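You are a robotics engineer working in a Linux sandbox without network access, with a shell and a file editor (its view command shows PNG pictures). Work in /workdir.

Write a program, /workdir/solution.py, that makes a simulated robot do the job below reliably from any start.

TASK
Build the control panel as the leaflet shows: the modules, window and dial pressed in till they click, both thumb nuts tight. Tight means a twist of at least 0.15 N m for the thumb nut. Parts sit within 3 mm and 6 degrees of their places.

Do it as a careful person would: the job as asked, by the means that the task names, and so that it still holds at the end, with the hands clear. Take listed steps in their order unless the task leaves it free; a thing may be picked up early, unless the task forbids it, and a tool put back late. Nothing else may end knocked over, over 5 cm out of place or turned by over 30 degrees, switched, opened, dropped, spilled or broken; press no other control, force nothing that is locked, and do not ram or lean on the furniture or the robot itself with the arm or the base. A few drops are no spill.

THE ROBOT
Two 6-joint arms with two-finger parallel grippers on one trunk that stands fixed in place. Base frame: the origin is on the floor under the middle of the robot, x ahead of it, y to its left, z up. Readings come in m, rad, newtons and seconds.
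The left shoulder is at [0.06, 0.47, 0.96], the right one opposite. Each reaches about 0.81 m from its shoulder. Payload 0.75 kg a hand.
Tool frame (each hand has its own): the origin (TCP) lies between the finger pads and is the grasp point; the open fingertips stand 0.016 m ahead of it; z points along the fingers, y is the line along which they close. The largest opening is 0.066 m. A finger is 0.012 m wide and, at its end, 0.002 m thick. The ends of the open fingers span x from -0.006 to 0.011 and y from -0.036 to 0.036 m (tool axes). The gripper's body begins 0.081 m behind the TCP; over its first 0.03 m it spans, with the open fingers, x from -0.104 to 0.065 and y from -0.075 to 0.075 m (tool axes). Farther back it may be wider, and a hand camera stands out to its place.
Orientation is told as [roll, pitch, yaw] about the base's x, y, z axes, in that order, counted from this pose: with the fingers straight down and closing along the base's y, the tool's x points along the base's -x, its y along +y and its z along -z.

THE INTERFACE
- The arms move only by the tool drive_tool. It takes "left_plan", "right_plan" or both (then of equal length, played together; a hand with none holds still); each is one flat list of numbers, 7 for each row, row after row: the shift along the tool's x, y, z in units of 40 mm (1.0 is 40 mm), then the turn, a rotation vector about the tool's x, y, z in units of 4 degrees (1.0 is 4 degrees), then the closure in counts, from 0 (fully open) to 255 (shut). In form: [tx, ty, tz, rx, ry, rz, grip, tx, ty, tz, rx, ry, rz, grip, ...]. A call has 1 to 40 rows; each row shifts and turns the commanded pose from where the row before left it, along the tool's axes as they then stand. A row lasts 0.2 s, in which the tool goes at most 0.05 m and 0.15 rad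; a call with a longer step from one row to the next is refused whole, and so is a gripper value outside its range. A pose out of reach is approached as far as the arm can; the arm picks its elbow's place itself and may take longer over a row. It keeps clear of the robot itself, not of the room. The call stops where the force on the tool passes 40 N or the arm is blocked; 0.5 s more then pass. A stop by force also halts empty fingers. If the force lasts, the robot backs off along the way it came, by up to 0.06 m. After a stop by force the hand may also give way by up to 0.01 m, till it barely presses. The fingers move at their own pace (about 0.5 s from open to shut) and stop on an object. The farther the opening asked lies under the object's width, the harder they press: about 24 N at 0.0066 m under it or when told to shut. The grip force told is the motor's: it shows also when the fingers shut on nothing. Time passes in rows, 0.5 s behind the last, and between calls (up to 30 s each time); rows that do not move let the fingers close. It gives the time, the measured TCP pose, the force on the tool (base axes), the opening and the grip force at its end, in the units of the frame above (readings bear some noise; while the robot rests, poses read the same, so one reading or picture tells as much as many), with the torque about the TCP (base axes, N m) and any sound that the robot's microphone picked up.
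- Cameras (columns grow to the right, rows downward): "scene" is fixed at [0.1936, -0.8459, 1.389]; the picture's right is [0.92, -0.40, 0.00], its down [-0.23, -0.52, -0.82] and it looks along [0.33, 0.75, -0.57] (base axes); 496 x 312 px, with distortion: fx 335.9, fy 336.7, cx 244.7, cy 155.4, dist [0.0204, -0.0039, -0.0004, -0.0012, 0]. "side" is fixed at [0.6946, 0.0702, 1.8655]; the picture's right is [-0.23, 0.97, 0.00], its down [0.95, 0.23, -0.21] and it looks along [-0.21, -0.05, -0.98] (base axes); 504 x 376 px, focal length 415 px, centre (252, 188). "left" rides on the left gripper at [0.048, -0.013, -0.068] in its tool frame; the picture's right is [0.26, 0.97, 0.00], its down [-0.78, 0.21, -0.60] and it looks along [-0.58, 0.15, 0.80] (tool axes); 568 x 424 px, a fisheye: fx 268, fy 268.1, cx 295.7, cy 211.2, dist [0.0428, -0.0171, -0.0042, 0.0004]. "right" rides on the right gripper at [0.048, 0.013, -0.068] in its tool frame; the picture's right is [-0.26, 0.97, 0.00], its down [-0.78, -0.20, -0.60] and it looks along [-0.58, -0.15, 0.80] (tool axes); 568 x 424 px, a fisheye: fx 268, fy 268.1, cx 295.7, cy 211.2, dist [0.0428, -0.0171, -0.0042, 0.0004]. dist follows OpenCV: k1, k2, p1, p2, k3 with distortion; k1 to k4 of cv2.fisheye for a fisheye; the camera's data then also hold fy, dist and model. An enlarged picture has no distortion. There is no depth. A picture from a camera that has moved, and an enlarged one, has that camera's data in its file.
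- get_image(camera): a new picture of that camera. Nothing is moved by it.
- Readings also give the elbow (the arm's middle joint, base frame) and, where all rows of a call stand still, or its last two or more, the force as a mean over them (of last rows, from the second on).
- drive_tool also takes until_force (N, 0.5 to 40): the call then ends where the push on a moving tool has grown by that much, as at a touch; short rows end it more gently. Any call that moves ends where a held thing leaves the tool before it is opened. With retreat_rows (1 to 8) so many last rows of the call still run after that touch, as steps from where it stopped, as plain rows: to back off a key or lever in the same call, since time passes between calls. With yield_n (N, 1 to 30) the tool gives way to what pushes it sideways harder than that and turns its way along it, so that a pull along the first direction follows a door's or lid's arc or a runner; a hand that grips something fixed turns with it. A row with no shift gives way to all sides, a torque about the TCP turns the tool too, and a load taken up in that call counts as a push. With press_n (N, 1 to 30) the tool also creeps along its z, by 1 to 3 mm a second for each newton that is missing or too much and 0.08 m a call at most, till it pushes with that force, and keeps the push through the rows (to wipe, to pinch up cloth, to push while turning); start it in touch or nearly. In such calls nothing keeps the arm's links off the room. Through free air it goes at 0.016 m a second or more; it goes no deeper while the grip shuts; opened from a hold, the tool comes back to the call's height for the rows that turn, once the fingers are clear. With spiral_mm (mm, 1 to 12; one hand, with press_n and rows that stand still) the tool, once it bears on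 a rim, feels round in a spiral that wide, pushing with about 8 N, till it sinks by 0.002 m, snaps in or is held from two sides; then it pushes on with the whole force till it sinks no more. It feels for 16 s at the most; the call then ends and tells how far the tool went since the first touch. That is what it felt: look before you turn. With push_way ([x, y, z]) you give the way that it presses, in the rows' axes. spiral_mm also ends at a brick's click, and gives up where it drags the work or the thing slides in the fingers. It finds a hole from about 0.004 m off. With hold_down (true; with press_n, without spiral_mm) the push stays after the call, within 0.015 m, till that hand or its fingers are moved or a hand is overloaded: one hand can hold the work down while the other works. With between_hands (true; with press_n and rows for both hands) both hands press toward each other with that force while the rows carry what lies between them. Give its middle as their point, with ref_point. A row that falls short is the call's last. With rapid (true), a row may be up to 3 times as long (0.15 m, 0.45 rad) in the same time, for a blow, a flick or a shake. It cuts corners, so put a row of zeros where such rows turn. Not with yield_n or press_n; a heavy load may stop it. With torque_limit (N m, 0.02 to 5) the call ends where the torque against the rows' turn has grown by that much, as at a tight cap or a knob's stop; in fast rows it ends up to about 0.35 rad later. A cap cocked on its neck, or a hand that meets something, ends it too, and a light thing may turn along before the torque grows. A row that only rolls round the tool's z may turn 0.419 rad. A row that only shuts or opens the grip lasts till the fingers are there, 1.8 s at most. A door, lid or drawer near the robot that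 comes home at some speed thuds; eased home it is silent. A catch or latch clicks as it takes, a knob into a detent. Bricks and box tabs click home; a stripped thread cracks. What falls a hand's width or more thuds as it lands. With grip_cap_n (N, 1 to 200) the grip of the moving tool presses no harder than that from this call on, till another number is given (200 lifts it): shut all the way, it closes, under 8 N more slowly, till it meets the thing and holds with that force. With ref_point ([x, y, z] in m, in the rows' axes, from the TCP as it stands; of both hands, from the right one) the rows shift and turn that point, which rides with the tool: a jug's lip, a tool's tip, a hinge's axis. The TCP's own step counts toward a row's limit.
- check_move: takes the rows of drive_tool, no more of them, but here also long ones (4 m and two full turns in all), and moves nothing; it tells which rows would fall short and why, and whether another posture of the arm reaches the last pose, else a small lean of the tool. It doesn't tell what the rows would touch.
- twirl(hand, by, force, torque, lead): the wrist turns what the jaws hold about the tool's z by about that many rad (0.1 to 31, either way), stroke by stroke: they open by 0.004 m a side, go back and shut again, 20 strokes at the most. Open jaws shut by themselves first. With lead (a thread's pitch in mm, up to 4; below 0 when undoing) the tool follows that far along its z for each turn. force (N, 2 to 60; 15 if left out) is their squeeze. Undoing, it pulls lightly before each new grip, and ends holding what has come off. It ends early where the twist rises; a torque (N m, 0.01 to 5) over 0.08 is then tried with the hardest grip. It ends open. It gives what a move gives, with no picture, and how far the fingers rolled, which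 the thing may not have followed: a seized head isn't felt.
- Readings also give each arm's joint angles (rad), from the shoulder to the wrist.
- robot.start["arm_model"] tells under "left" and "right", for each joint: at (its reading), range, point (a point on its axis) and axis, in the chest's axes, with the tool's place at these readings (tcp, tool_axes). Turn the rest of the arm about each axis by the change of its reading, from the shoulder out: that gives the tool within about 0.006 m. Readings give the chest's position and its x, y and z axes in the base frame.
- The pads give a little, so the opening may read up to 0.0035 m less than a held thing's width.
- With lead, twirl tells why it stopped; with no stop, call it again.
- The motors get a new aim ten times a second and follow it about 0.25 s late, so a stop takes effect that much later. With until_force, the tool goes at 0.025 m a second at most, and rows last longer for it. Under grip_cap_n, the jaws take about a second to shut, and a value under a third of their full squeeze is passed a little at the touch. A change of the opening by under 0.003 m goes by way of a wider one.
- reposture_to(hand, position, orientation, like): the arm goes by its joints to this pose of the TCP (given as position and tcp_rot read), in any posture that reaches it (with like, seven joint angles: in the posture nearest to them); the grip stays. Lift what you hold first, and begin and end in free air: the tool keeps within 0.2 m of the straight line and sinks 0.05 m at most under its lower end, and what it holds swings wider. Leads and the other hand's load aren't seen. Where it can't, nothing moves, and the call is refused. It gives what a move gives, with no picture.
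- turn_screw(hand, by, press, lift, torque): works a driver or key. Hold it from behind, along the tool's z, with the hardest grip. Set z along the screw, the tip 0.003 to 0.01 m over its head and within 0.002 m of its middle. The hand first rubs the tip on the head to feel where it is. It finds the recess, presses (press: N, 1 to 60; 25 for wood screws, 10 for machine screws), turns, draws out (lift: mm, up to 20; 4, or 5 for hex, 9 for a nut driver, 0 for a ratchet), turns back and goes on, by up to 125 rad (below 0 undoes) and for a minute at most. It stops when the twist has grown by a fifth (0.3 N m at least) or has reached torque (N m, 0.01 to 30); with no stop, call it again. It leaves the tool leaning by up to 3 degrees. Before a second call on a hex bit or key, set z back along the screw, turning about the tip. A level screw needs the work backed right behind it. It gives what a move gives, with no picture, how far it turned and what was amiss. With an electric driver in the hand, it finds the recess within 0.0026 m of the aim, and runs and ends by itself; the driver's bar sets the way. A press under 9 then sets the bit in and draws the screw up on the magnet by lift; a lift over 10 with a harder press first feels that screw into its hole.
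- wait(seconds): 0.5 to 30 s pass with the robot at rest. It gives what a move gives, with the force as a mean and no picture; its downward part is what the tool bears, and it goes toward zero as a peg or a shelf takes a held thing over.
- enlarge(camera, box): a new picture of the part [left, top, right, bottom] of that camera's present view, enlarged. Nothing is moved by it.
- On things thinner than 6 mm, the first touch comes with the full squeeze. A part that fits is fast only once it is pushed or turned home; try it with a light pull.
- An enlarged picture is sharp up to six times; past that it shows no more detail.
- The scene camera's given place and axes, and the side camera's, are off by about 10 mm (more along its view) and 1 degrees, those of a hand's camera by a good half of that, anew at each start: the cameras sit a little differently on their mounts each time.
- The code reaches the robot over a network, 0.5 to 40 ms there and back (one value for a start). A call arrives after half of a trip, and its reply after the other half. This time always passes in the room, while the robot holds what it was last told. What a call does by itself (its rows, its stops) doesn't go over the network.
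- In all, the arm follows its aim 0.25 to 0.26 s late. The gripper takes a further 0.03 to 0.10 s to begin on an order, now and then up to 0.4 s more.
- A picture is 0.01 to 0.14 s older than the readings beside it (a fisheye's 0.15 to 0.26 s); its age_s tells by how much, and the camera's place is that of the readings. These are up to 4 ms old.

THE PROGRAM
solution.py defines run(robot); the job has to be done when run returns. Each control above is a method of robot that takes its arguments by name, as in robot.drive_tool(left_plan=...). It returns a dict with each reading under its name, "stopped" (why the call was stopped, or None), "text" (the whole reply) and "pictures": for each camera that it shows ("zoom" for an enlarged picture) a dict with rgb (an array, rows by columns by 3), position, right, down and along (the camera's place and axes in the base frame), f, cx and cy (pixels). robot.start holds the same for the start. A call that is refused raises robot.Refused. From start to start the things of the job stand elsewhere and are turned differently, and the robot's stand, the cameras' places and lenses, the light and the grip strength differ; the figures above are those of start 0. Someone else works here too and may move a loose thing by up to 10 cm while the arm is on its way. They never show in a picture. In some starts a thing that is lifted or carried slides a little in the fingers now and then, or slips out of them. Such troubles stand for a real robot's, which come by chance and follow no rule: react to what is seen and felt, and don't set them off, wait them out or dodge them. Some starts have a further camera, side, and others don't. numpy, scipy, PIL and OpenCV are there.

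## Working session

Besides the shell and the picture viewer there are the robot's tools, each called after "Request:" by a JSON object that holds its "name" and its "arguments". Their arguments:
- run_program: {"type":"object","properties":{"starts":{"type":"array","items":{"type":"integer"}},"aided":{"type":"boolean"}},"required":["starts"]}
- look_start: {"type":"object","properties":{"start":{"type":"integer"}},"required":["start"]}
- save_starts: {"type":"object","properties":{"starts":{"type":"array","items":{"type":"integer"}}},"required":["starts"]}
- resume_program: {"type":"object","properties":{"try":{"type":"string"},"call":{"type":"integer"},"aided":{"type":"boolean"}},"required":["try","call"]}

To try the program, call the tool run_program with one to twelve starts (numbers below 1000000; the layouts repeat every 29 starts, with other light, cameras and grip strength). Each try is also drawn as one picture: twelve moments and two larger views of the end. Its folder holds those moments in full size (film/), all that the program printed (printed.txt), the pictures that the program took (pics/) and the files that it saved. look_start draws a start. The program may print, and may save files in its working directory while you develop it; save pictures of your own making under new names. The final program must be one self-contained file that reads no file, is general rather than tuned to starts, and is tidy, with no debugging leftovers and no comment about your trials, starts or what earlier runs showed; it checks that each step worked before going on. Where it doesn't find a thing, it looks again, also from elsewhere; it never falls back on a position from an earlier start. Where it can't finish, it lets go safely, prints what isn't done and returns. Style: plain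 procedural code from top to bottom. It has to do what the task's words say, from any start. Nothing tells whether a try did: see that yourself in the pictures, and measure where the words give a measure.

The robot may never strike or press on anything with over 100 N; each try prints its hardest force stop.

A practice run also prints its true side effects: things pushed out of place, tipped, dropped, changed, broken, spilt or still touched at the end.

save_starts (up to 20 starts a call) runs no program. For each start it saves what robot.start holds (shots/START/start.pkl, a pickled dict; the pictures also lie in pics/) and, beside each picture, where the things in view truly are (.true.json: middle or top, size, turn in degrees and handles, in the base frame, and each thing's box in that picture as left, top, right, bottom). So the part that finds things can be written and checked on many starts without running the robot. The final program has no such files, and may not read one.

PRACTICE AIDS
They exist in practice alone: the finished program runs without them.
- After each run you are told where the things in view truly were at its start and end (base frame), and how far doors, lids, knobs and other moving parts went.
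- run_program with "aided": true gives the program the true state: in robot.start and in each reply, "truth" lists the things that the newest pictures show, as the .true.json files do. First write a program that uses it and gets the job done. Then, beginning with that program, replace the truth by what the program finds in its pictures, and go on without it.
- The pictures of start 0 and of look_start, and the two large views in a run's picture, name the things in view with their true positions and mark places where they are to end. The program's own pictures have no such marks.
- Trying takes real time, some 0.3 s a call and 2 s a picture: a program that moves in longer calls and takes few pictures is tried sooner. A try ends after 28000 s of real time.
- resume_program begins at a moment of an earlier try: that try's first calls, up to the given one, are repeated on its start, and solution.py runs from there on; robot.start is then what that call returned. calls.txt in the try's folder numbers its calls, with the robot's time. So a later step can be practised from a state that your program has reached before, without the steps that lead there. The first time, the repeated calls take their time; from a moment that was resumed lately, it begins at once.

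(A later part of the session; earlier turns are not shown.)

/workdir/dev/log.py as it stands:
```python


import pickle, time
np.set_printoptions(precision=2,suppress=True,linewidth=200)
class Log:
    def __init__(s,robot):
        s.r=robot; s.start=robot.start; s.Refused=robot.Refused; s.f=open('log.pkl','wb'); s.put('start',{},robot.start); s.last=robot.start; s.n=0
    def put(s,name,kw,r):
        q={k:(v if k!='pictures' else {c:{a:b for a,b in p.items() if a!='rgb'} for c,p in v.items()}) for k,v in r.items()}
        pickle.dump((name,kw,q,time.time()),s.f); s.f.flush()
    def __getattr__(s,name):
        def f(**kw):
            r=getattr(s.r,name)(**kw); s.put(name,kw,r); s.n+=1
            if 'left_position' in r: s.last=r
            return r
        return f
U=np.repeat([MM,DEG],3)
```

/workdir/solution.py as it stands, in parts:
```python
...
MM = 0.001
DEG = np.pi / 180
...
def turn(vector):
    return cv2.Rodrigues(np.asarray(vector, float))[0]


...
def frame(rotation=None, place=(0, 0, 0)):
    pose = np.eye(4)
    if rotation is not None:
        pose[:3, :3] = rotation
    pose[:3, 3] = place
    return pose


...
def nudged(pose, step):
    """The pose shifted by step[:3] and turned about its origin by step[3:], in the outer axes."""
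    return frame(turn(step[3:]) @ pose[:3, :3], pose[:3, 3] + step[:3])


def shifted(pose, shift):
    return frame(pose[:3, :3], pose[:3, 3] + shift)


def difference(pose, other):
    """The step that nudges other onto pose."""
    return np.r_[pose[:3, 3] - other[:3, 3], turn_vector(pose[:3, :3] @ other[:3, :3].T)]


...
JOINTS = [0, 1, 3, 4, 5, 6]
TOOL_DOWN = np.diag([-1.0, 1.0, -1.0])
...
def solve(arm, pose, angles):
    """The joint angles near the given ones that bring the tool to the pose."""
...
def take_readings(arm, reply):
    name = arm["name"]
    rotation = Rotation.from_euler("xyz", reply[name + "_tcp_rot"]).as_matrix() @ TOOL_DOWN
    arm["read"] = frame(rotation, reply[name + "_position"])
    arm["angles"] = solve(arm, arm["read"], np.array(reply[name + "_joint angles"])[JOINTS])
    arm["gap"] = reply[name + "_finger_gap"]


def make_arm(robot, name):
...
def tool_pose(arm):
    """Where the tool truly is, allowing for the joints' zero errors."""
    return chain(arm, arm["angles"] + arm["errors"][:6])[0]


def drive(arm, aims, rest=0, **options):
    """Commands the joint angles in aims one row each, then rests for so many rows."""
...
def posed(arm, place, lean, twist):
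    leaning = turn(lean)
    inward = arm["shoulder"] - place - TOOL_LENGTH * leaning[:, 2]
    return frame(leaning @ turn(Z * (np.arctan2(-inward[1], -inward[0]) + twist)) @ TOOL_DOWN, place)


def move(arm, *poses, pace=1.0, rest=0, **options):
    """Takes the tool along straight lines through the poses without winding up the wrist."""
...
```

Request:
{"name": "run_program", "arguments": {"starts": [0]}}

```text
start 0: the program ran to its end; ended at 233 s after 195 calls; force stops 0; side effects: none; picture: runs/009_start0/film.png
truly, at the start (base frame, m): panel housing middle [0.563, -0.037, 0.771], turned -90.0 degrees; circuit board middle [0.428, -0.032, 0.767], turned -90.0 degrees; grey push button middle [0.626, 0.17, 0.764], turned -28.0 degrees; grey push button middle [0.544, 0.382, 0.764], turned 131.0 degrees; grey push button middle [0.455, 0.277, 0.764], turned 24.0 degrees; grey push button middle [0.357, -0.049, 0.764], turned 39.0 degrees; green push button middle [0.662, 0.247, 0.764], turned -108.0 degrees; red push button middle [0.516, 0.326, 0.764], turned -27.0 degrees; light ring middle [0.507, 0.437, 0.745], turned -107.0 degrees; fascia middle [0.529, -0.285, 0.764], turned 0.0 degrees; display module middle [0.373, 0.17, 0.758], turned -44.0 degrees; selector switch middle [0.516, 0.201, 0.767], turned -139.0 degrees; relay middle [0.59, 0.329, 0.757], turned -56.0 degrees; relay middle [0.645, 0.345, 0.757], turned 70.0 degrees; coding plug middle [0.554, 0.434, 0.749], turned -11.0 degrees; buzzer middle [0.41, 0.406, 0.756], turned 9.0 degrees
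truly, at the end (base frame, m): panel housing middle [0.563, -0.037, 0.771], turned -90.0 degrees; circuit board middle [0.428, -0.032, 0.767], turned -90.0 degrees; grey push button middle [0.626, 0.17, 0.764], turned -28.0 degrees; grey push button middle [0.544, 0.382, 0.764], turned 131.0 degrees; grey push button middle [0.455, 0.277, 0.764], turned 24.0 degrees; grey push button middle [0.357, -0.049, 0.764], turned 39.0 degrees; green push button middle [0.662, 0.247, 0.764], turned -108.0 degrees; red push button middle [0.516, 0.326, 0.764], turned -27.0 degrees; light ring middle [0.507, 0.437, 0.745], turned -107.0 degrees; fascia middle [0.529, -0.285, 0.764], turned 0.0 degrees; display module middle [0.373, 0.17, 0.758], turned -44.0 degrees; selector switch middle [0.516, 0.201, 0.767], turned -139.0 degrees; relay middle [0.59, 0.329, 0.757], turned -56.0 degrees; relay middle [0.645, 0.345, 0.757], turned 70.0 degrees; coding plug middle [0.554, 0.434, 0.749], turned -11.0 degrees; buzzer middle [0.41, 0.406, 0.756], turned 9.0 degrees
04]
    down [ 2.4  -1.8   0.6  -0.56 -0.77 -0.01]
left A 0.598 15
    [ 0.42  0.11  2.4  -0.1  -0.21 -0.28] [-0.64 -5.01  1.87  0.04 -0.68 -5.73] [-4.64 -1.01 12.87  4.04 -6.68 -7.2 ]
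    [ 0.42  0.11  3.4  -0.15 -0.31 -0.28] [-0.39 -7.7   3.84 -0.83 -1.84 -5.22] [ -5.03  -8.71  16.71   3.21  -8.51 -12.  ]
    [ 1.22 -0.79  5.2  -0.18 -0.24  0.22] [ 0.05 -4.57 -8.53 -2.05  7.99  4.68] [ -4.98 -13.28   8.18   1.16  -0.52  -7.32]
    [ 1.22 -1.79  5.5  -0.58 -0.3   0.37] [ 0.1  -6.26 -5.36  1.89  0.77  6.22] [ -4.87 -19.54   2.82   3.05   0.25  -1.11]
    [ 2.02 -1.19  5.2  -0.37 -0.52  0.21] [-0.09 -5.48 -5.77 -3.23  0.18  4.63] [ -4.97 -25.02  -2.96  -0.18   0.42   3.53]
    [-0.78 -0.09  2.   -0.28  0.07  0.28] [ 0.09 -6.58  6.06  3.34 -2.16  4.18] [ -4.88 -31.6    3.1    3.15  -1.73   7.7 ]
    down [ 1.7  -1.4   1.   -0.42 -0.5   0.13]
left C 0.604 5
    [ 3.44 -3.2   5.4  -0.72 -0.81  0.02] [  0.05   3.4  -23.78  -1.28   1.47   0.59] [ -3.95 -18.6  -12.78  -0.33  -4.53  -5.41]
    [-0.46 -1.6   6.3  -0.62 -0.16 -0.02] [  0.57 -13.06   5.1    5.59  -1.8   -0.18] [ 4.57 -9.06 -3.9   1.59 -7.8   5.82]
    [ 1.34 -0.1  -1.3   0.17 -0.18  0.02] [ -0.02   8.52 -12.36  -4.46   3.77   0.67] [  4.55  -0.54 -16.26  -2.87  -4.03   6.49]
    [-0.76  1.    0.4   0.01 -0.01 -0.06] [ -0.21 -10.15  18.6   -0.17  -8.4   -1.24] [  4.34 -10.69   2.34  -3.03 -12.     5.25]
    [-1.36  0.3   0.    0.13  0.38 -0.08] [ 0.16  0.41 -1.18  3.35  6.95 -1.6 ] [  4.5  -10.29   1.16   0.31  -5.05   3.65]
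    [ 0.74 -1.3  -1.7  -0.34 -0.2  -0.06] [  0.07   2.01   2.12   1.69 -10.84  -1.09] [  4.57  -8.28   3.28   2.   -12.     2.56]
    down [ 0.6  -0.9  -5.1  -0.1  -0.06  0.  ]
left D 0.577 3
    [ 1.56 -0.34  8.   -0.24 -0.43 -0.32] [ -0.79 -10.1   -7.46  -2.18   9.29  -5.94] [ 0.93 -6.1   3.54  1.82  3.29  0.06]
    [-1.14 -0.04  2.8  -0.61 -0.05  0.01] [ -0.93 -15.62  20.88   7.07 -13.5   -2.02] [ -4.93 -37.62  11.88   3.07  -9.5   -8.02]
    [-1.54  2.06 -0.8   0.4   0.3   0.04] [-0.18 -3.63  9.42 -1.24  2.83  0.83] [ -5.11 -41.24  21.3    2.76  -6.66  -7.19]
    [ 1.56 -0.94 -0.2  -0.26 -0.26  0.02] [-0.77  2.9  -4.73 -0.07 -4.5  -0.36] [ -5.88 -38.35  16.57   2.69  -0.5   -7.55]
    [-0.84  1.66  4.9   0.13 -0.    0.03] [ -0.4  -12.8    8.03  -1.72   6.34   0.55] [-6.28 -8.8  -0.97  0.97  0.34 -7.  ]
    [ 1.36 -0.94  8.7  -0.47 -0.56 -0.04] [ -0.13 -13.85  -2.49  -1.24   3.71  -0.56] [ -6.41 -35.85   8.51  -0.28   7.71  -7.56]
    down [ 0.4  -0.1  -0.7  -0.11 -0.12 -0.06]
```

```bash
cd /workdir; python3 - <<'E'
import re,numpy as np
for l in open('runs/009_start0/printed.txt'):
    if l[0]!=' ': print('\n'+l.strip(),end=': ')
    else:
        v=np.array(re.search(r'\[(.*?)\]',l).group(1).split(),float); print(('dn ' if 'down' in l else '')+'%.1f/%.1f'%(np.hypot(*v[:2]),v[2]),end='  ')
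E
echo; head -24 runs/009_start0/printed.txt; sed -n 4,6p runs/009_start0/calls.txt | cut -c1-400
```

```text
right A 0.601 16: 3.3/-2.0  1.3/5.4  2.2/5.5  3.1/4.1  2.2/3.0  2.1/3.0  dn 1.8/0.9  
right C 0.58 0: 1.0/1.7  2.3/1.1  1.7/-0.3  1.5/0.5  1.2/-0.2  1.7/-0.1  dn 1.0/-4.0  
right D 0.626 15: 2.3/2.8  3.6/13.0  2.0/-2.0  3.1/-0.3  3.2/5.8  1.5/4.2  dn 2.2/0.6  
right A 0.658 23: 1.3/1.2  1.2/2.8  2.3/9.5  3.0/8.7  1.4/2.7  1.7/-1.6  dn 1.8/1.2  
right C 0.605 21: 2.4/1.4  2.2/0.0  2.9/1.3  0.5/0.9  0.5/-1.2  1.0/0.3  dn 1.8/-2.9  
right D 0.597 4: 1.3/3.7  1.3/-0.9  1.6/3.4  1.9/0.3  1.0/1.3  0.7/1.1  dn 0.2/-3.0  
right A 0.581 7: 2.3/1.8  2.2/2.3  2.1/3.1  0.9/3.0  0.3/2.8  1.0/2.4  dn 2.3/0.1  
right C 0.581 3: 0.5/1.3  2.0/-0.1  1.4/-0.2  0.3/0.0  0.9/-0.7  0.5/2.0  dn 1.9/-1.6  
right D 0.606 15: 1.3/2.2  0.8/2.8  1.6/2.0  0.3/-1.3  0.9/1.2  1.2/0.2  dn 1.2/0.9  
right A 0.654 25: 0.9/0.9  2.2/7.3  2.2/8.1  2.0/6.4  2.9/4.8  0.8/-0.2  dn 1.7/1.9  
right C 0.613 17: 4.4/5.3  2.6/2.4  0.8/-0.5  1.3/-0.2  1.5/1.0  0.3/0.3  dn 1.2/-3.5  
right D 0.623 18: 2.1/3.3  0.5/2.7  0.8/-1.7  1.0/-1.4  2.8/4.5  2.7/1.0  dn 2.5/1.5  
left A 0.625 12: 3.8/2.5  3.5/12.6  1.5/5.9  0.7/1.4  1.1/0.6  0.7/0.0  dn 2.1/0.7  
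left C 0.595 9: 2.0/6.1  2.9/6.7  1.4/-1.5  1.8/-0.7  2.3/0.8  0.4/0.1  dn 0.5/-4.9  
left D 0.602 15: 3.8/7.0  3.9/5.4  0.5/0.3  1.5/-1.9  0.7/1.7  0.9/-0.3  dn 2.1/1.0  
left A 0.619 22: 1.2/2.2  2.2/3.0  1.4/3.3  1.2/2.2  2.0/1.3  1.2/1.8  dn 1.2/0.3  
left C 0.587 2: 0.6/3.1  2.0/0.4  1.8/0.1  1.5/0.3  0.8/-0.7  1.6/0.5  dn 0.9/-4.4  
left D 0.603 6: 1.7/-5.0  0.8/3.2  0.3/2.7  0.3/3.2  0.5/5.1  0.1/5.7  dn 0.3/-3.7  
left A 0.568 8: 0.6/7.3  2.7/7.9  2.9/8.4  0.8/-1.7  0.6/-1.8  0.9/-2.7  dn 1.8/0.2  
left C 0.612 20: 0.9/5.7  1.2/3.7  0.9/0.1  0.4/-0.9  1.0/-0.4  1.4/1.3  dn 0.9/-5.4  
left D 0.577 10: 0.2/2.5  2.8/3.4  1.9/3.1  2.0/-2.1  3.7/4.8  3.5/-1.4  dn 3.0/0.6  
left A 0.598 15: 0.4/2.4  0.4/3.4  1.5/5.2  2.2/5.5  2.3/5.2  0.8/2.0  dn 2.2/1.0  
left C 0.604 5: 4.7/5.4  1.7/6.3  1.3/-1.3  1.3/0.4  1.4/0.0  1.5/-1.7  dn 1.1/-5.1  
left D 0.577 3: 1.6/8.0  1.1/2.8  2.6/-0.8  1.8/-0.2  1.9/4.9  1.7/8.7  dn 0.4/-0.7  
right A 0.601 16
    [-2.46 -2.24 -2.   -0.52 -0.01 -0.  ] [ 2.6  -6.63 18.36 -8.27 -5.33  5.24] [  6.6   -2.63  22.    -8.   -11.33  11.24]
    [ 1.04  0.86  5.4   0.12 -0.33  0.11] [ 0.49 -5.49 -7.36 -2.63  7.38 -0.67] [ 7.09 -8.12 14.64 -8.   -3.95 10.58]
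    [ 1.94  1.06  5.5   0.54 -0.16  0.18] [-3.12 -4.77 -8.49  7.34  4.56 -8.8 ] [  3.97 -12.9    6.15  -0.66   0.61   1.78]
    [ 2.94  0.86  4.1   0.71 -0.59  0.04] [ -3.29  -5.92  -0.05   2.79 -10.04  -5.03] [  0.68 -18.81   6.1    2.13  -9.43  -3.25]
    [ 1.54 -1.64  3.   -0.02 -0.08 -0.32] [-3.14 -4.82 -1.13 -2.19  5.23  3.2 ] [ -2.46 -23.64   4.96  -0.06  -4.2   -0.05]
    [ 1.64 -1.34  3.    0.02 -0.2  -0.31] [-2.55 -5.08 -0.27 -3.5   2.63  4.05] [ -5.01 -28.72   4.69  -3.56  -1.57   4.  ]
    down [ 1.2   1.3   0.9   0.39 -0.46 -0.04]
right C 0.58 0
    [-0.93 -0.31  1.7   0.16  0.11 -0.24] [-0.35 -7.94  9.76  3.29 -2.51  3.4 ] [-3.79 -3.94 20.76  7.29 -8.51  1.68]
    [-2.23 -0.71  1.1  -0.12 -0.02 -0.12] [  2.5  -12.78  21.19  -1.81  -7.21   4.91] [  6.5   -8.78  12.19  -5.81 -12.    10.91]
    [ 1.57  0.69 -0.3   0.1   0.16 -0.01] [ -2.22  11.05 -20.49   3.27  10.13  -2.52] [ 4.28  2.27 -8.3  -2.53 -1.87  8.39]
    [-0.83  1.29  0.5   0.06 -0.13  0.1 ] [ 2.9  -1.2   0.66 -0.92 -1.76  1.21] [ 7.18  1.07 -7.63 -3.45 -3.62  9.59]
    [-0.73 -1.01 -0.2  -0.02  0.27 -0.01] [-1.39 -3.22  6.93  3.15 -0.18 -1.65] [ 5.79 -2.15 -0.71 -0.3  -3.8   7.95]
    [ 1.67  0.49 -0.1   0.11 -0.13  0.05] [ -1.41   5.9  -11.13  -0.16   2.26  -2.2 ] [  4.39   3.75 -11.83  -0.46  -1.54   5.75]
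    down [-0.    1.   -4.    0.01 -0.11 -0.  ]
right D 0.626 15
    [-2.13 -0.77  2.8   0.32  0.06  0.16] [ -0.06 -18.14  26.4    5.65 -11.51  -3.96] [ -0.66 -14.14  22.     1.65 -12.     2.04]
    [ 2.76  2.33 13.    0.77 -1.11  0.23] [  0.53 -17.75  -5.61  -3.74   0.26  -2.88] [ -0.12 -39.75  16.38   0.26 -11.74  -0.84]
    [-1.24 -1.57 -2.   -0.39  0.28 -0.08] [ 0.21 -0.66  6.56 -1.94  2.37  2.11] [  0.09 -40.41  -2.44  -5.94  -9.38   1.27]
    [ 1.37  2.73 -0.3   0.38 -0.14 -0.21] [  0.99  10.   -17.3    1.78   0.9    4.53] [  1.08 -30.4   -6.3   -4.16   4.9    5.79]
    [ 1.76  2.63  5.8   0.96 -0.61 -0.1 ] [ -0.22  -8.6    0.36   3.94 -11.11   0.84] [ 3.78 -4.6  -8.64 -0.22 -6.21  6.63]
    [ 1.46 -0.07  4.2   0.15 -0.6   0.06] [-0.11 -8.39  3.68 -5.67 -4.46 -0.09] [  3.67 -30.39  -4.95  -1.67 -10.67   6.54]
    down [ 1.4   1.7   0.6   0.5  -0.48 -0.01]
4 6.3 s drive_tool
5 7.2 s drive_tool
6 8.1 s drive_tool
```

```bash
cd /workdir; cat > dev/e6.py <<'E'
def raw(arm,qs,rest=0):
    r=drive(arm,qs,rest); arm['lag']=qs[-1]-arm['angles']; return r
def run(robot):
    robot=Log(robot); rng=np.random.default_rng(0)
    o=make_arm(robot,'left'); move(o,posed(o,np.array([.35,.45,1.]),0*Z,0))
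    arm=make_arm(robot,'right'); s=-1
    tilt=15*DEG; r=.56+.2*np.sin(tilt); d=np.array([.7,-s*.714,0])
    P=posed(arm,arm['shoulder']+r*d-.11*Z,np.cross(-Z,d)*tilt,0)
    q=solve(arm,P,solve(arm,P,arm['angles'])); raw(arm,list(np.linspace(arm['angles'],q,10)[1:]),2); print(q)
    def show(t,c): print(t,np.round((c-q)*1e3).astype(int),np.round((arm['angles']-q)*1e3,1),np.round((np.array(robot.last['right_joint angles'])[JOINTS]-q)*1e3).astype(int),np.round(difference(tool_pose(arm),P)[:3]*1e3,1),robot.last['right_ft_force'])
    show('0',q)
    for i in range(3): take_readings(arm,robot.wait(seconds=3)); arm['lag']=q-arm['angles']; show('w',q)
    for j,st in ((0,2),(1,6),(2,6),(3,3),(4,3)):
        for k in list(range(1,7))+list(range(5,-9,-1))+list(range(-7,1)):
            c=q.copy(); c[j]+=k*st*1e-3; raw(arm,[c]); show('j%d'%(j+1),c)
E
cat src/*.py dev/log.py dev/e6.py > solution.py
```

```text
(no output)
```

Request:
{"name": "run_program", "arguments": {"starts": [0]}}

```text
start 0: the program ran to its end; ended at 116 s after 145 calls; force stops 0; side effects: none; picture: runs/010_start0/film.png
truly, at the start (base frame, m): panel housing middle [0.563, -0.037, 0.771], turned -90.0 degrees; circuit board middle [0.428, -0.032, 0.767], turned -90.0 degrees; grey push button middle [0.626, 0.17, 0.764], turned -28.0 degrees; grey push button middle [0.544, 0.382, 0.764], turned 131.0 degrees; grey push button middle [0.455, 0.277, 0.764], turned 24.0 degrees; grey push button middle [0.357, -0.049, 0.764], turned 39.0 degrees; green push button middle [0.662, 0.247, 0.764], turned -108.0 degrees; red push button middle [0.516, 0.326, 0.764], turned -27.0 degrees; light ring middle [0.507, 0.437, 0.745], turned -107.0 degrees; fascia middle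 [0.529, -0.285, 0.764], turned 0.0 degrees; display module middle [0.373, 0.17, 0.758], turned -44.0 degrees; selector switch middle [0.516, 0.201, 0.767], turned -139.0 degrees; relay middle [0.59, 0.329, 0.757], turned -56.0 degrees; relay middle [0.645, 0.345, 0.757], turned 70.0 degrees; coding plug middle [0.554, 0.434, 0.749], turned -11.0 degrees; buzzer middle [0.41, 0.406, 0.756], turned 9.0 degrees
truly, at the end (base frame, m): panel housing middle [0.563, -0.037, 0.771], turned -90.0 degrees; circuit board middle [0.428, -0.032, 0.767], turned -90.0 degrees; grey push button middle [0.626, 0.17, 0.764], turned -28.0 degrees; grey push button middle [0.544, 0.382, 0.764], turned 131.0 degrees; grey push button middle [0.455, 0.277, 0.764], turned 24.0 degrees; grey push button middle [0.357, -0.049, 0.764], turned 39.0 degrees; green push button middle [0.662, 0.247, 0.764], turned -108.0 degrees; red push button middle [0.516, 0.326, 0.764], turned -27.0 degrees; light ring middle [0.507, 0.437, 0.745], turned -107.0 degrees; fascia middle [0.529, -0.285, 0.764], turned 0.0 degrees; display module middle [0.373, 0.17, 0.758], turned -44.0 degrees; selector switch middle [0.516, 0.201, 0.767], turned -139.0 degrees; relay middle [0.59, 0.329, 0.757], turned -56.0 degrees; relay middle [0.645, 0.345, 0.757], turned 70.0 degrees; coding plug middle [0.554, 0.434, 0.749], turned -11.0 degrees; buzzer middle [0.41, 0.406, 0.756], turned 9.0 degrees
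0] [  0.1  10.2 -15.5   2.4  28.1  -1.7] [  1   8 -12   2  25  -2] [-2.1 -1.5 -2.3] [-7.8, -7.5, 0.4]
j5 [0 0 0 0 9 0] [ -0.    9.9 -14.3   4.7  21.2  -2.8] [  1  10 -14   3  20  -2] [-1.6 -0.5 -2.2] [-6.2, -6.0, -0.2]
j5 [0 0 0 0 6 0] [  0.2   9.6 -14.7   4.6  21.9  -2.5] [  1  10 -14   5  22  -2] [-1.7 -0.4 -1.9] [-10.8, -11.7, 0.4]
j5 [0 0 0 0 3 0] [ -0.3  11.9 -18.7   7.5  22.5  -2.4] [  1  10 -15   7  20  -2] [-1.4  0.2 -2. ] [-9.2, -9.3, -0.6]
j5 [0 0 0 0 0 0] [ -0.4  12.2 -19.5   7.6  23.1  -2.5] [  1  10 -15   7  20  -2] [-1.3  0.2 -1.9] [-5.2, -5.4, -0.1]
j5 [ 0  0  0  0 -3  0] [ -0.2   9.8 -15.1   3.6  12.1  -2.5] [  1  10 -15   3  13  -2] [-0.   0.7 -1.4] [-3.8, -3.0, 0.2]
j5 [ 0  0  0  0 -6  0] [ -0.2  10.6 -16.8   5.9   8.   -3.5] [  1  10 -15   5   6  -2] [ 0.5  1.8 -1.1] [1.9, 3.5, 1.5]
j5 [ 0  0  0  0 -9  0] [  0.1  11.1 -18.8   5.2  11.5  -1. ] [  1  10 -15   5  10  -2] [ 0.3  1.7 -0.9] [-10.3, -11.7, 0.3]
j5 [  0   0   0   0 -12   0] [ -0.1  12.  -20.5   7.5  10.3  -2.3] [  1  10 -15   7   8  -2] [ 0.5  2.3 -0.8] [-2.4, -3.1, 0.7]
j5 [  0   0   0   0 -15   0] [ -0.3  10.7 -17.5   4.8  -5.3  -3.2] [  1  10 -15   5  -6  -2] [ 2.6  3.6 -0.2] [4.5, 4.3, 1.5]
j5 [  0   0   0   0 -18   0] [ -0.3  10.7 -17.5   4.8  -5.3  -3.2] [  1  10 -15   5  -6  -2] [ 2.6  3.6 -0.2] [-3.3, -3.4, 0.5]
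j5 [  0   0   0   0 -21   0] [ -0.3  11.2 -18.5   4.8  -2.9  -3.2] [  1  10 -15   5  -4  -2] [ 2.4  3.4 -0.3] [-4.8, -4.8, -0.7]
j5 [  0   0   0   0 -24   0] [  0.1  12.  -20.2   5.2  -7.   -1.2] [  1  10 -15   7 -11  -2] [ 3.   4.4 -0. ] [2.9, 3.8, 1.2]
j5 [  0   0   0   0 -21   0] [ -0.3  10.   -9.1   7.6 -15.1  -2.6] [  1  10  -8   7 -15  -2] [ 2.1  3.8 -2.2] [8.9, 8.2, 0.3]
j5 [  0   0   0   0 -18   0] [  0.2  10.   -7.2   5.2 -14.   -1. ] [  1  10  -7   7 -15  -2] [ 1.7  3.2 -2.9] [1.7, 2.4, -2.2]
j5 [  0   0   0   0 -15   0] [ 0.2 10.9 -9.3  5.2 -8.8 -1. ] [  1  10  -5   7 -11  -2] [ 1.3  2.8 -3. ] [3.9, 2.9, -0.5]
j5 [  0   0   0   0 -12   0] [ 0.1 10.5 -8.6  5.2 -9.1 -1.1] [  1  10  -5   7 -11  -2] [ 1.3  2.7 -3. ] [2.3, 2.6, -0.5]
j5 [ 0  0  0  0 -9  0] [ 0.2  9.6 -5.9  5.2 -9.  -1. ] [ 1 10 -5  7 -8 -2] [ 0.8  2.3 -3.4] [1.9, 3.1, 0.0]
j5 [ 0  0  0  0 -6  0] [ 0.2  9.6 -6.1  5.2 -5.8 -0.9] [ 1 10 -5  7 -6 -2] [ 0.4  1.9 -3.5] [0.3, 0.5, -1.7]
j5 [ 0  0  0  0 -3  0] [ 0.1  9.2 -6.4  5.2 -1.1 -1. ] [ 1 10 -5  7 -1 -2] [-0.1  1.3 -3.4] [1.0, 0.7, -0.9]
j5 [0 0 0 0 0 0] [ 0.  10.9 -8.5  5.2 11.4 -1.1] [ 1 10 -7  7 10 -2] [-1.5 -0.2 -4.3] [-7.1, -6.7, -1.5]
```

```bash
cd /workdir; cat runs/010_start0/printed.txt | tr -s ' ' | sed 's/\[ /[/g' | awk -F']' '{print $1"]"$2"]"$4"]"}' | head -150
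```

```text
[0.8 0.87 0.92 -0. 1.09 -0. ]]]
0 [0 0 0 0 0 0] [5.1 6. -13.3 1.3 16. 14.3] [-2.6 2.1 0.1]
w [0 0 0 0 0 0] [5. 6.5 -14.2 1.3 14.5 14.2] [-2.2 2.4 0.2]
w [0 0 0 0 0 0] [4.3 11.8 -23. 3.4 18. 5.8] [-1.5 3.1 -0.2]
w [0 0 0 0 0 0] [4.1 11.3 -22. 3.5 15.5 5.5] [-1.2 3.2 -0.1]
j1 [2 0 0 0 0 0] [4.1 12.4 -24.5 3.5 18.9 5.6] [-1.3 3.1 -0.1]
j1 [4 0 0 0 0 0] [4.1 12.4 -24.5 3.5 18.9 5.6] [-1.3 3.1 -0.1]
j1 [6 0 0 0 0 0] [4. 12.5 -24.4 4.7 18.7 1.1] [-1.4 3.2 -0.2]
j1 [8 0 0 0 0 0] [4.1 11.7 -22.6 4.6 15.6 1.2] [-1.3 3.4 -0.2]
j1 [10 0 0 0 0 0] [4.7 11.7 -21.6 4.5 14.6 1.9] [-1.6 3.6 -0.5]
j1 [12 0 0 0 0 0] [5.8 12.4 -22.3 4.7 13.7 0.9] [-1.9 4.3 -0.6]
j1 [10 0 0 0 0 0] [5.9 12.3 -21.4 4.7 12.9 1. ] [-2. 4.3 -0.8]
j1 [8 0 0 0 0 0] [5.9 11.9 -19.7 5.6 11.6 -2.3] [-2.2 4.3 -1.1]
j1 [6 0 0 0 0 0] [5.9 11.1 -16.4 5.6 9.1 -2.3] [-2.4 4.1 -1.6]
j1 [4 0 0 0 0 0] [5.9 11.9 -18.2 5.6 11.1 -2.3] [-2.4 4.1 -1.6]
j1 [2 0 0 0 0 0] [5.9 11.1 -14.9 5.6 8.6 -2.3] [-2.6 3.9 -2.1]
j1 [0 0 0 0 0 0] [5.9 11.3 -11.3 5.5 8.7 -2.3] [-3.3 3.2 -3.5]
j1 [-2 0 0 0 0 0] [3.3 10.5 -9.7 5.2 8. -0.8] [-2.2 1.9 -3.5]
j1 [-4 0 0 0 0 0] [2.1 10.9 -10.1 5.5 8. -2.1] [-1.7 1.5 -3.6]
j1 [-6 0 0 0 0 0] [0.1 11.3 -10.5 5.8 8. -3.2] [-0.8 0.7 -3.7]
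j1 [-8 0 0 0 0 0] [-2.2 11.8 -12.1 5.9 12. -3.6] [-0.1 -0.6 -3.7]
j1 [-10 0 0 0 0 0] [-5. 12.4 -13.6 7.8 12. -3.2] [1.1 -1.3 -3.5]
j1 [-12 0 0 0 0 0] [-5.9 12.4 -13.6 7.7 12. -3.1] [1.5 -1.7 -3.5]
j1 [-14 0 0 0 0 0] [-10.1 10.4 -8.9 10.6 7.2 -6.6] [2.9 -3.2 -3.7]
j1 [-16 0 0 0 0 0] [-9.8 12.2 -12.6 3.2 11.2 -4.8] [3.7 -4. -3.7]
j1 [-14 0 0 0 0 0] [-9.7 11.2 -10.6 3.8 6.2 -3.1] [4. -3.5 -3.5]
j1 [-12 0 0 0 0 0] [-10. 11.1 -9.7 4.4 5.4 -1.8] [4. -3.6 -3.7]
j1 [-10 0 0 0 0 0] [-9.7 11.5 -10.4 3.2 12.7 -0.8] [3.1 -4.5 -4.1]
j1 [-8 0 0 0 0 0] [-9.7 11.4 -10.5 3.2 12.9 -0.8] [3.1 -4.5 -4. ]
j1 [-6 0 0 0 0 0] [-9.4 11.4 -10.5 3.1 12.9 -0.6] [3. -4.4 -4. ]
j1 [-4 0 0 0 0 0] [-6.6 11. -11.1 4.6 13.9 1.5] [1.6 -3. -3.6]
j1 [-2 0 0 0 0 0] [-6.3 11.5 -12.9 7. 14.2 -0.2] [1.4 -2.3 -3.3]
j1 [0 0 0 0 0 0] [-5.4 11.9 -13.6 6.8 14.5 0.7] [1.1 -1.9 -3.3]
j2 [0 6 0 0 0 0] [-4.5 9.7 -9.4 6.8 6.5 0.6] [1.2 -1. -3. ]
j2 [0 12 0 0 0 0] [-3.3 16.5 -13.2 7. 14.4 -0.2] [-0.3 -1.4 -6.3]
j2 [0 18 0 0 0 0] [-3.5 24.1 -14.9 7.1 13.6 -0.5] [-0.4 -1.7 -10.3]
j2 [0 24 0 0 0 0] [-3.1 23.5 -11.8 7. 2.1 -0.2] [0.5 -0.5 -10.4]
j2 [0 30 0 0 0 0] [-2.9 30.9 -9.9 8.3 6.8 -5.4] [-1.4 -1.9 -15.8]
j2 [0 36 0 0 0 0] [-2.6 36.6 -10.1 4.8 6.3 -3.5] [-1.5 -2.6 -19.2]
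j2 [0 30 0 0 0 0] [-2.6 38.8 -14.5 4.8 14.6 -3.4] [-2. -3.1 -19.4]
j2 [0 24 0 0 0 0] [-2.8 38. -12.3 6. 13.1 -4.2] [-2.2 -3.2 -19.6]
j2 [0 18 0 0 0 0] [-3. 37.5 -13. 6.1 5.4 -4.4] [-0.9 -2. -18.7]
j2 [0 12 0 0 0 0] [-3.1 36.7 -12. 6. 12.1 -4.5] [-1.9 -3.1 -18.9]
j2 [0 6 0 0 0 0] [-2.7 36.2 -12.5 6. 9. -4.1] [-1.5 -2.4 -18.3]
j2 [0 0 0 0 0 0] [-2.8 33.5 -13.3 6. 11.5 -4.2] [-1.4 -2.4 -16.5]
j2 [0 -6 0 0 0 0] [-2.8 34.3 -16.2 6. 18.7 -4.2] [-1.9 -2.9 -16.3]
j2 [0 -12 0 0 0 0] [-2.6 24.4 -16.2 3.1 16.5 -4.6] [-0.5 -2. -10.2]
j2 [0 -18 0 0 0 0] [-2.6 11.6 -13.2 6. 10.3 -4. ] [0.5 -0.3 -3.1]
j2 [0 -24 0 0 0 0] [-2.4 7.7 -12.8 5.9 9.9 -3.7] [0.7 0.1 -0.8]
j2 [0 -30 0 0 0 0] [-2.3 3.7 -13.8 5.9 13.9 -3.6] [0.6 0.1 1.8]
j2 [0 -36 0 0 0 0] [-2.8 -0.6 -20.2 4.9 12.6 -3.7] [2.6 1.4 6.7]
j2 [0 -42 0 0 0 0] [-2.8 -7.4 -20.6 4.4 17.7 -5.3] [2.5 1.2 10.7]
j2 [0 -48 0 0 0 0] [-3.1 -12.8 -20.2 5.6 17.8 -6.2] [2.8 1.5 13.9]
j2 [0 -42 0 0 0 0] [-2.5 -17. -10.7 3.7 6.5 -2.8] [2.9 1.7 13.8]
j2 [0 -36 0 0 0 0] [-2.1 -17.1 -11.3 3.6 9.2 -2.4] [2.5 1.6 13.9]
j2 [0 -30 0 0 0 0] [-1.9 -18.3 -8.8 5.8 3.9 -3.3] [2.5 2.3 14.1]
j2 [0 -24 0 0 0 0] [-1.8 -16.4 -12.8 5.8 10.1 -3.1] [2.2 2.1 14. ]
j2 [0 -18 0 0 0 0] [-2.1 -15.6 -12. 4.7 13.4 -2.9] [1.8 1.2 13. ]
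j2 [0 -12 0 0 0 0] [-2.3 -11. -14.3 5.4 8.1 -5.3] [2.6 2. 11.3]
j2 [0 -6 0 0 0 0] [-2.1 -2.3 -13.3 8.1 15.4 -4.4] [0.4 0.6 5.2]
j2 [0 0 0 0 0 0] [-1.8 -1.6 -9.7 8. 8.1 -4.2] [0.6 1. 3.9]
j3 [0 0 6 0 0 0] [-1.5 -0.5 -6.2 5.7 2.5 -2.8] [0.8 0.9 2.3]
j3 [0 0 12 0 0 0] [-1.5 0.9 -5. 5.7 8.8 -2.8] [-0.4 -0.3 0.7]
j3 [0 0 18 0 0 0] [-1.6 4.6 -6.4 5.7 15.6 -2.8] [-1.3 -1.3 -1.4]
j3 [0 0 24 0 0 0] [-1.2 4. 6.1 5.6 9.7 -2.4] [-2.9 -2.6 -5. ]
j3 [0 0 30 0 0 0] [-1.5 3.6 19.3 5.1 2.9 -4.4] [-4.2 -4.3 -8.9]
j3 [0 0 36 0 0 0] [-1.8 2.9 21. 5.7 7.9 -3.1] [-5.1 -5.3 -9.3]
j3 [0 0 30 0 0 0] [-1.4 3.1 20.5 5. 13.2 -4.3] [-5.8 -5.9 -9.5]
j3 [0 0 24 0 0 0] [-1.4 4.3 19.3 5.6 11.2 -2.6] [-5.5 -5.4 -9.7]
j3 [0 0 18 0 0 0] [-1.4 4.5 8.7 7.9 14.6 -3.6] [-4.3 -3.6 -6.4]
j3 [0 0 12 0 0 0] [-0.8 6.9 4.3 3.8 8.6 -3.1] [-2.6 -2.4 -6.1]
j3 [0 0 6 0 0 0] [-1.4 4.2 5.6 3.9 11. -3.8] [-2.7 -3. -5. ]
j3 [0 0 0 0 0 0] [-1.5 4.9 -3.5 9.6 10.4 -2.6] [-1.7 -0.6 -2.3]
j3 [0 0 -6 0 0 0] [-1.5 4.8 -12.1 6.8 12.1 -3.2] [-0. 0.4 0.6]
j3 [0 0 -12 0 0 0] [-0.5 6.1 -18.1 1.5 13.8 -1.8] [1. 0.9 1.8]
j3 [0 0 -18 0 0 0] [-1.4 6.4 -31.7 5.6 20.1 -2.6] [2.4 2.6 6. ]
j3 [0 0 -24 0 0 0] [-1.3 7.7 -33.9 7.8 16. -3.5] [2.9 3.8 6.2]
j3 [0 0 -30 0 0 0] [-1.1 7.3 -40.5 3.9 16. -3.5] [4.5 4.6 8.7]
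j3 [0 0 -36 0 0 0] [-1.2 8. -52.4 5.6 20.1 -2.4] [5.8 6.2 12.2]
j3 [0 0 -42 0 0 0] [-1.2 7.1 -52.9 7.8 17.6 -3.4] [6. 7. 13.1]
j3 [0 0 -48 0 0 0] [-1.2 8. -56.9 4. 13.7 -3.6] [7.6 7.7 14.2]
j3 [0 0 -42 0 0 0] [-1.5 6.8 -54.3 5.2 7.3 -4.5] [8.1 8.2 14.4]
j3 [0 0 -36 0 0 0] [-1.1 7.7 -43.3 4. 2.3 -3.6] [6.8 6.9 10.2]
j3 [0 0 -30 0 0 0] [-1.3 6.9 -40.7 2.9 7.6 -3.2] [5.9 5.6 9.5]
j3 [0 0 -24 0 0 0] [-0.7 6.2 -39.3 5.4 13.9 -1.9] [4.3 5.1 9.1]
j3 [0 0 -18 0 0 0] [-1.2 7.3 -34.4 6.2 9.8 -4.6] [4. 4.6 6.9]
j3 [0 0 -12 0 0 0] [-0.7 7.9 -25.2 3.8 7.1 -3. ] [2.8 3.2 3.5]
j3 [0 0 -6 0 0 0] [-0.7 7.1 -22.9 2.7 8.6 -2.5] [2.4 2.5 3.1]
j3 [0 0 0 0 0 0] [-1.2 8.1 -24.4 7.8 15.1 -3.5] [1.3 2.2 2.7]
j4 [0 0 0 3 0 0] [-0.8 7.3 -18.3 7.7 10.8 -3.1] [0.7 1.9 1.3]
j4 [0 0 0 6 0 0] [-0.7 7. -17.5 7.7 10.2 -2.9] [0.6 1.9 1.2]
j4 [0 0 0 9 0 0] [-0.5 8.5 -20.5 14.6 10.7 -3. ] [-0. 3.2 1.3]
j4 [0 0 0 12 0 0] [-0.7 8.3 -19.7 14.7 10.1 -3.2] [-0. 3.1 1.2]
j4 [0 0 0 15 0 0] [-0.5 8. -18.9 14.6 9.6 -3. ] [-0.1 3.1 1.1]
j4 [0 0 0 18 0 0] [-0.7 6.7 -14.3 22.8 5.3 -4.1] [-1.2 3.9 0.6]
j4 [0 0 0 15 0 0] [-0.5 9.3 -19.4 21.3 15.8 -2.1] [-1.8 3.1 0.2]
j4 [0 0 0 12 0 0] [-0.5 9. -18.5 21.3 16.3 -2. ] [-2. 2.9 0.1]
j4 [0 0 0 9 0 0] [-0.7 7.8 -16.1 16.3 13. -2. ] [-1.2 2.3 0.1]
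j4 [0 0 0 6 0 0] [-0.9 7.5 -15.3 16.7 9.5 -3.4] [-0.8 2.6 0.2]
j4 [0 0 0 3 0 0] [-0.9 9.4 -18.9 16.7 13.3 -3.3] [-0.8 2.6 0.1]
j4 [0 0 0 0 0 0] [-0.5 7.7 -14.9 5.4 16. -1.6] [-0.5 0.4 -0.4]
j4 [0 0 0 -3 0 0] [-0.6 8.1 -15.6 5.4 16.3 -1.8] [-0.4 0.4 -0.4]
j4 [0 0 0 -6 0 0] [-0.7 8.4 -16.2 0.7 16.6 -2.7] [0.3 -0.2 -0.4]
j4 [0 0 0 -9 0 0] [-0.9 8.7 -16.8 0.7 16.9 -2.8] [0.4 -0.2 -0.4]
j4 [0 0 0 -12 0 0] [-0.9 10.6 -20.9 -4. 19. -3.6] [1.3 -0.5 -0.3]
j4 [0 0 0 -15 0 0] [-1. 11.2 -22.3 -3.7 19.9 -4.8] [1.4 -0.4 -0.2]
j4 [0 0 0 -18 0 0] [-0.7 8. -15.7 -11.1 14.4 -3.1] [2. -1.4 -0.2]
j4 [0 0 0 -21 0 0] [-0.7 8. -15.7 -11.1 14.4 -3.1] [2. -1.4 -0.2]
j4 [0 0 0 -24 0 0] [-0.6 9. -18.3 -17.8 15.9 -3.9] [3. -2. -0.]
j4 [0 0 0 -21 0 0] [-0.7 7.9 -15.7 -18. 9.4 -2.9] [3.6 -1.6 0.1]
j4 [0 0 0 -18 0 0] [-1.1 9.7 -18.6 -9. 13.7 -3.4] [2.4 -0.8 -0.2]
j4 [0 0 0 -15 0 0] [-1.1 9.7 -18.6 -9. 13.7 -3.4] [2.4 -0.8 -0.2]
j4 [0 0 0 -12 0 0] [-1.1 9.7 -18.6 -9. 13.7 -3.4] [2.4 -0.8 -0.2]
j4 [0 0 0 -9 0 0] [-0. 10.2 -23.8 -3.7 22.4 -1. ] [1. 0. 0.8]
j4 [0 0 0 -6 0 0] [0.1 10.6 -24.5 -3.7 22.7 -0.9] [1. 0.1 0.8]
j4 [0 0 0 -3 0 0] [-0. 10.6 -24.3 -3.4 19.5 -2.1] [1.4 0.5 0.9]
j4 [0 0 0 0 0 0] [-0. 9.4 -20.8 5.2 16.2 -1.1] [0.2 1.5 0.6]
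j5 [0 0 0 0 3 0] [-0.1 9.4 -19.3 5.3 11.7 -1.3] [0.6 1.8 0.3]
j5 [0 0 0 0 6 0] [-0.3 11. -17.9 3.6 17.6 -2.6] [-0.3 0.3 -1.5]
j5 [0 0 0 0 9 0] [-0.3 10.7 -16.1 3.6 16.2 -2.6] [-0.4 0.2 -1.8]
j5 [0 0 0 0 12 0] [-0.2 10.4 -15.3 3.6 15.7 -2.5] [-0.5 0.2 -1.9]
j5 [0 0 0 0 15 0] [-0.2 10.4 -15.5 2.5 22.8 -2. ] [-1.3 -0.9 -2.2]
j5 [0 0 0 0 18 0] [-0.1 10.1 -14.8 2.4 22.5 -1.8] [-1.4 -0.9 -2.2]
j5 [0 0 0 0 15 0] [-0.1 10.2 -14.7 2.4 22.3 -1.8] [-1.4 -0.9 -2.3]
j5 [0 0 0 0 12 0] [0.1 10.2 -15.5 2.4 28.1 -1.7] [-2.1 -1.5 -2.3]
j5 [0 0 0 0 9 0] [-0. 9.9 -14.3 4.7 21.2 -2.8] [-1.6 -0.5 -2.2]
j5 [0 0 0 0 6 0] [0.2 9.6 -14.7 4.6 21.9 -2.5] [-1.7 -0.4 -1.9]
j5 [0 0 0 0 3 0] [-0.3 11.9 -18.7 7.5 22.5 -2.4] [-1.4 0.2 -2. ]
j5 [0 0 0 0 0 0] [-0.4 12.2 -19.5 7.6 23.1 -2.5] [-1.3 0.2 -1.9]
j5 [0 0 0 0 -3 0] [-0.2 9.8 -15.1 3.6 12.1 -2.5] [-0. 0.7 -1.4]
j5 [0 0 0 0 -6 0] [-0.2 10.6 -16.8 5.9 8. -3.5] [0.5 1.8 -1.1]
j5 [0 0 0 0 -9 0] [0.1 11.1 -18.8 5.2 11.5 -1. ] [0.3 1.7 -0.9]
j5 [0 0 0 0 -12 0] [-0.1 12. -20.5 7.5 10.3 -2.3] [0.5 2.3 -0.8]
j5 [0 0 0 0 -15 0] [-0.3 10.7 -17.5 4.8 -5.3 -3.2] [2.6 3.6 -0.2]
j5 [0 0 0 0 -18 0] [-0.3 10.7 -17.5 4.8 -5.3 -3.2] [2.6 3.6 -0.2]
j5 [0 0 0 0 -21 0] [-0.3 11.2 -18.5 4.8 -2.9 -3.2] [2.4 3.4 -0.3]
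j5 [0 0 0 0 -24 0] [0.1 12. -20.2 5.2 -7. -1.2] [3. 4.4 -0. ]
j5 [0 0 0 0 -21 0] [-0.3 10. -9.1 7.6 -15.1 -2.6] [2.1 3.8 -2.2]
j5 [0 0 0 0 -18 0] [0.2 10. -7.2 5.2 -14. -1. ] [1.7 3.2 -2.9]
j5 [0 0 0 0 -15 0] [0.2 10.9 -9.3 5.2 -8.8 -1. ] [1.3 2.8 -3. ]
j5 [0 0 0 0 -12 0] [0.1 10.5 -8.6 5.2 -9.1 -1.1] [1.3 2.7 -3. ]
j5 [0 0 0 0 -9 0] [0.2 9.6 -5.9 5.2 -9. -1. ] [0.8 2.3 -3.4]
j5 [0 0 0 0 -6 0] [0.2 9.6 -6.1 5.2 -5.8 -0.9] [0.4 1.9 -3.5]
j5 [0 0 0 0 -3 0] [0.1 9.2 -6.4 5.2 -1.1 -1. ] [-0.1 1.3 -3.4]
j5 [0 0 0 0 0 0] [0. 10.9 -8.5 5.2 11.4 -1.1] [-1.5 -0.2 -4.3]
```

```bash
cd /workdir
cat > dev/h.py <<'E'
PAD=np.array([3.5,0,10])*MM
def hand(point,az,tilt,flip=False):
    d=np.array([np.cos(az*DEG),np.sin(az*DEG),0]); R=turn(np.cross(-Z,d)*tilt*DEG)@turn(Z*(az+180*flip)*DEG)@TOOL_DOWN
    return frame(R,np.array(point)-R@PAD)
def grip(arm,mm,**k):
    arm['grip']=float(np.clip(255*(1-mm/66),0,255)); r=drive(arm,[],2,**k); print('  gap',arm['gap'],r[arm['name']+'_grip_force'],r['stopped']); return r
def settle(arm,P,tol=1.3):
    b=np.zeros(6)
    for i in range(4):
        Q=nudged(P,b); move(arm,shifted(Q,.02*Z),shifted(Q,.008*Z),Q,rest=1); e=difference(P,tool_pose(arm))
        if np.hypot(*e[:2])<tol*MM and abs(e[2])<2*MM: break
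        b+=.7*e
    print('  settle',i,e/U)
def tr(robot,*names):
    r=robot.get_image(camera='side')
    for t in r['truth']:
        if t['name'] in names and (t['name']!='grey push button' or t['centre'][1]<.1): print('  TRUE',t['name'],t['centre'],t['yaw'],t['tilt'],t['foot_top_z'])
def press(arm,n,sp=None,rows=3):
    a=tool_pose(arm); k=dict(spiral_mm=sp) if sp else {}
    t=arm['robot'].last['time']; r=drive(arm,[],rows,press_n=n,push_way=[float(x) for x in -a[2,:3]],**k)
    print('  press',n,sp,difference(tool_pose(arm),a)/U,'dt %.1f'%(r['time']-t),r['stopped'],[l for l in r['text'].split('\n') if not l.startswith(('left_','right_','time','chest'))],r[arm['name']+'_ft_force']); return r
def arms0(robot):
    L,R=make_arm(robot,'left'),make_arm(robot,'right')
    R['errors'][:6]=np.array([.5,.02,.19,-.25,-1.76,-4.9])*DEG; L['errors'][:6]=np.array([.06,-.72,.87,1.9,-2.84,.3])*DEG
    return L,R
def snap(arm): arm['robot'].enlarge(camera=arm['name'],box=[190,90,400,300])
E
cat > dev/e7.py <<'E'
def run(robot):
    robot=Log(robot); L,R=arms0(robot)
    move(L,hand([.35,.35,.95],0,0))
    G=hand([.403,-.036,.768],45,22); grip(R,28); move(R,shifted(G,.08*Z)); settle(R,shifted(G,.012*Z)); snap(R); move(R,G,rest=1); print(difference(G,tool_pose(R))/U); snap(R)
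    grip(R,0); G=tool_pose(R); move(R,shifted(G,.065*Z),pace=.5,rest=1); print(difference(G,tool_pose(R))/U); tr(robot,'circuit board'); snap(R)
    P=shifted(G,[.135,-.005,.041]); move(R,shifted(P,.025*Z),pace=.5); settle(R,P); tr(robot,'circuit board','panel housing'); snap(R)
    move(R,shifted(P,-.015*Z),pace=.2); press(R,10,5); tr(robot,'circuit board','panel housing'); snap(R)
    press(R,10,None,10); tr(robot,'circuit board','panel housing')
    grip(R,28); move(R,shifted(tool_pose(R),.07*Z)); tr(robot,'circuit board','panel housing'); snap(R)
    G=hand([.357,-.049,.773],45,20); move(R,shifted(G,.06*Z)); settle(R,shifted(G,.015*Z)); move(R,G,rest=1); grip(R,0); G=tool_pose(R); snap(R)
    move(R,shifted(G,.07*Z)); P=shifted(G,np.array([.538,-.069,.749+.024])-[.357,-.049,.749]); move(R,shifted(P,.04*Z)); settle(R,P); tr(robot,'grey push button'); snap(R)
    press(R,20,4); tr(robot,'grey push button','panel housing'); snap(R)
    grip(R,28); move(R,shifted(tool_pose(R),.05*Z)); tr(robot,'grey push button'); snap(R)
E
cat src/*.py dev/log.py dev/h.py dev/e7.py > solution.py
```

```text
(no output)
```

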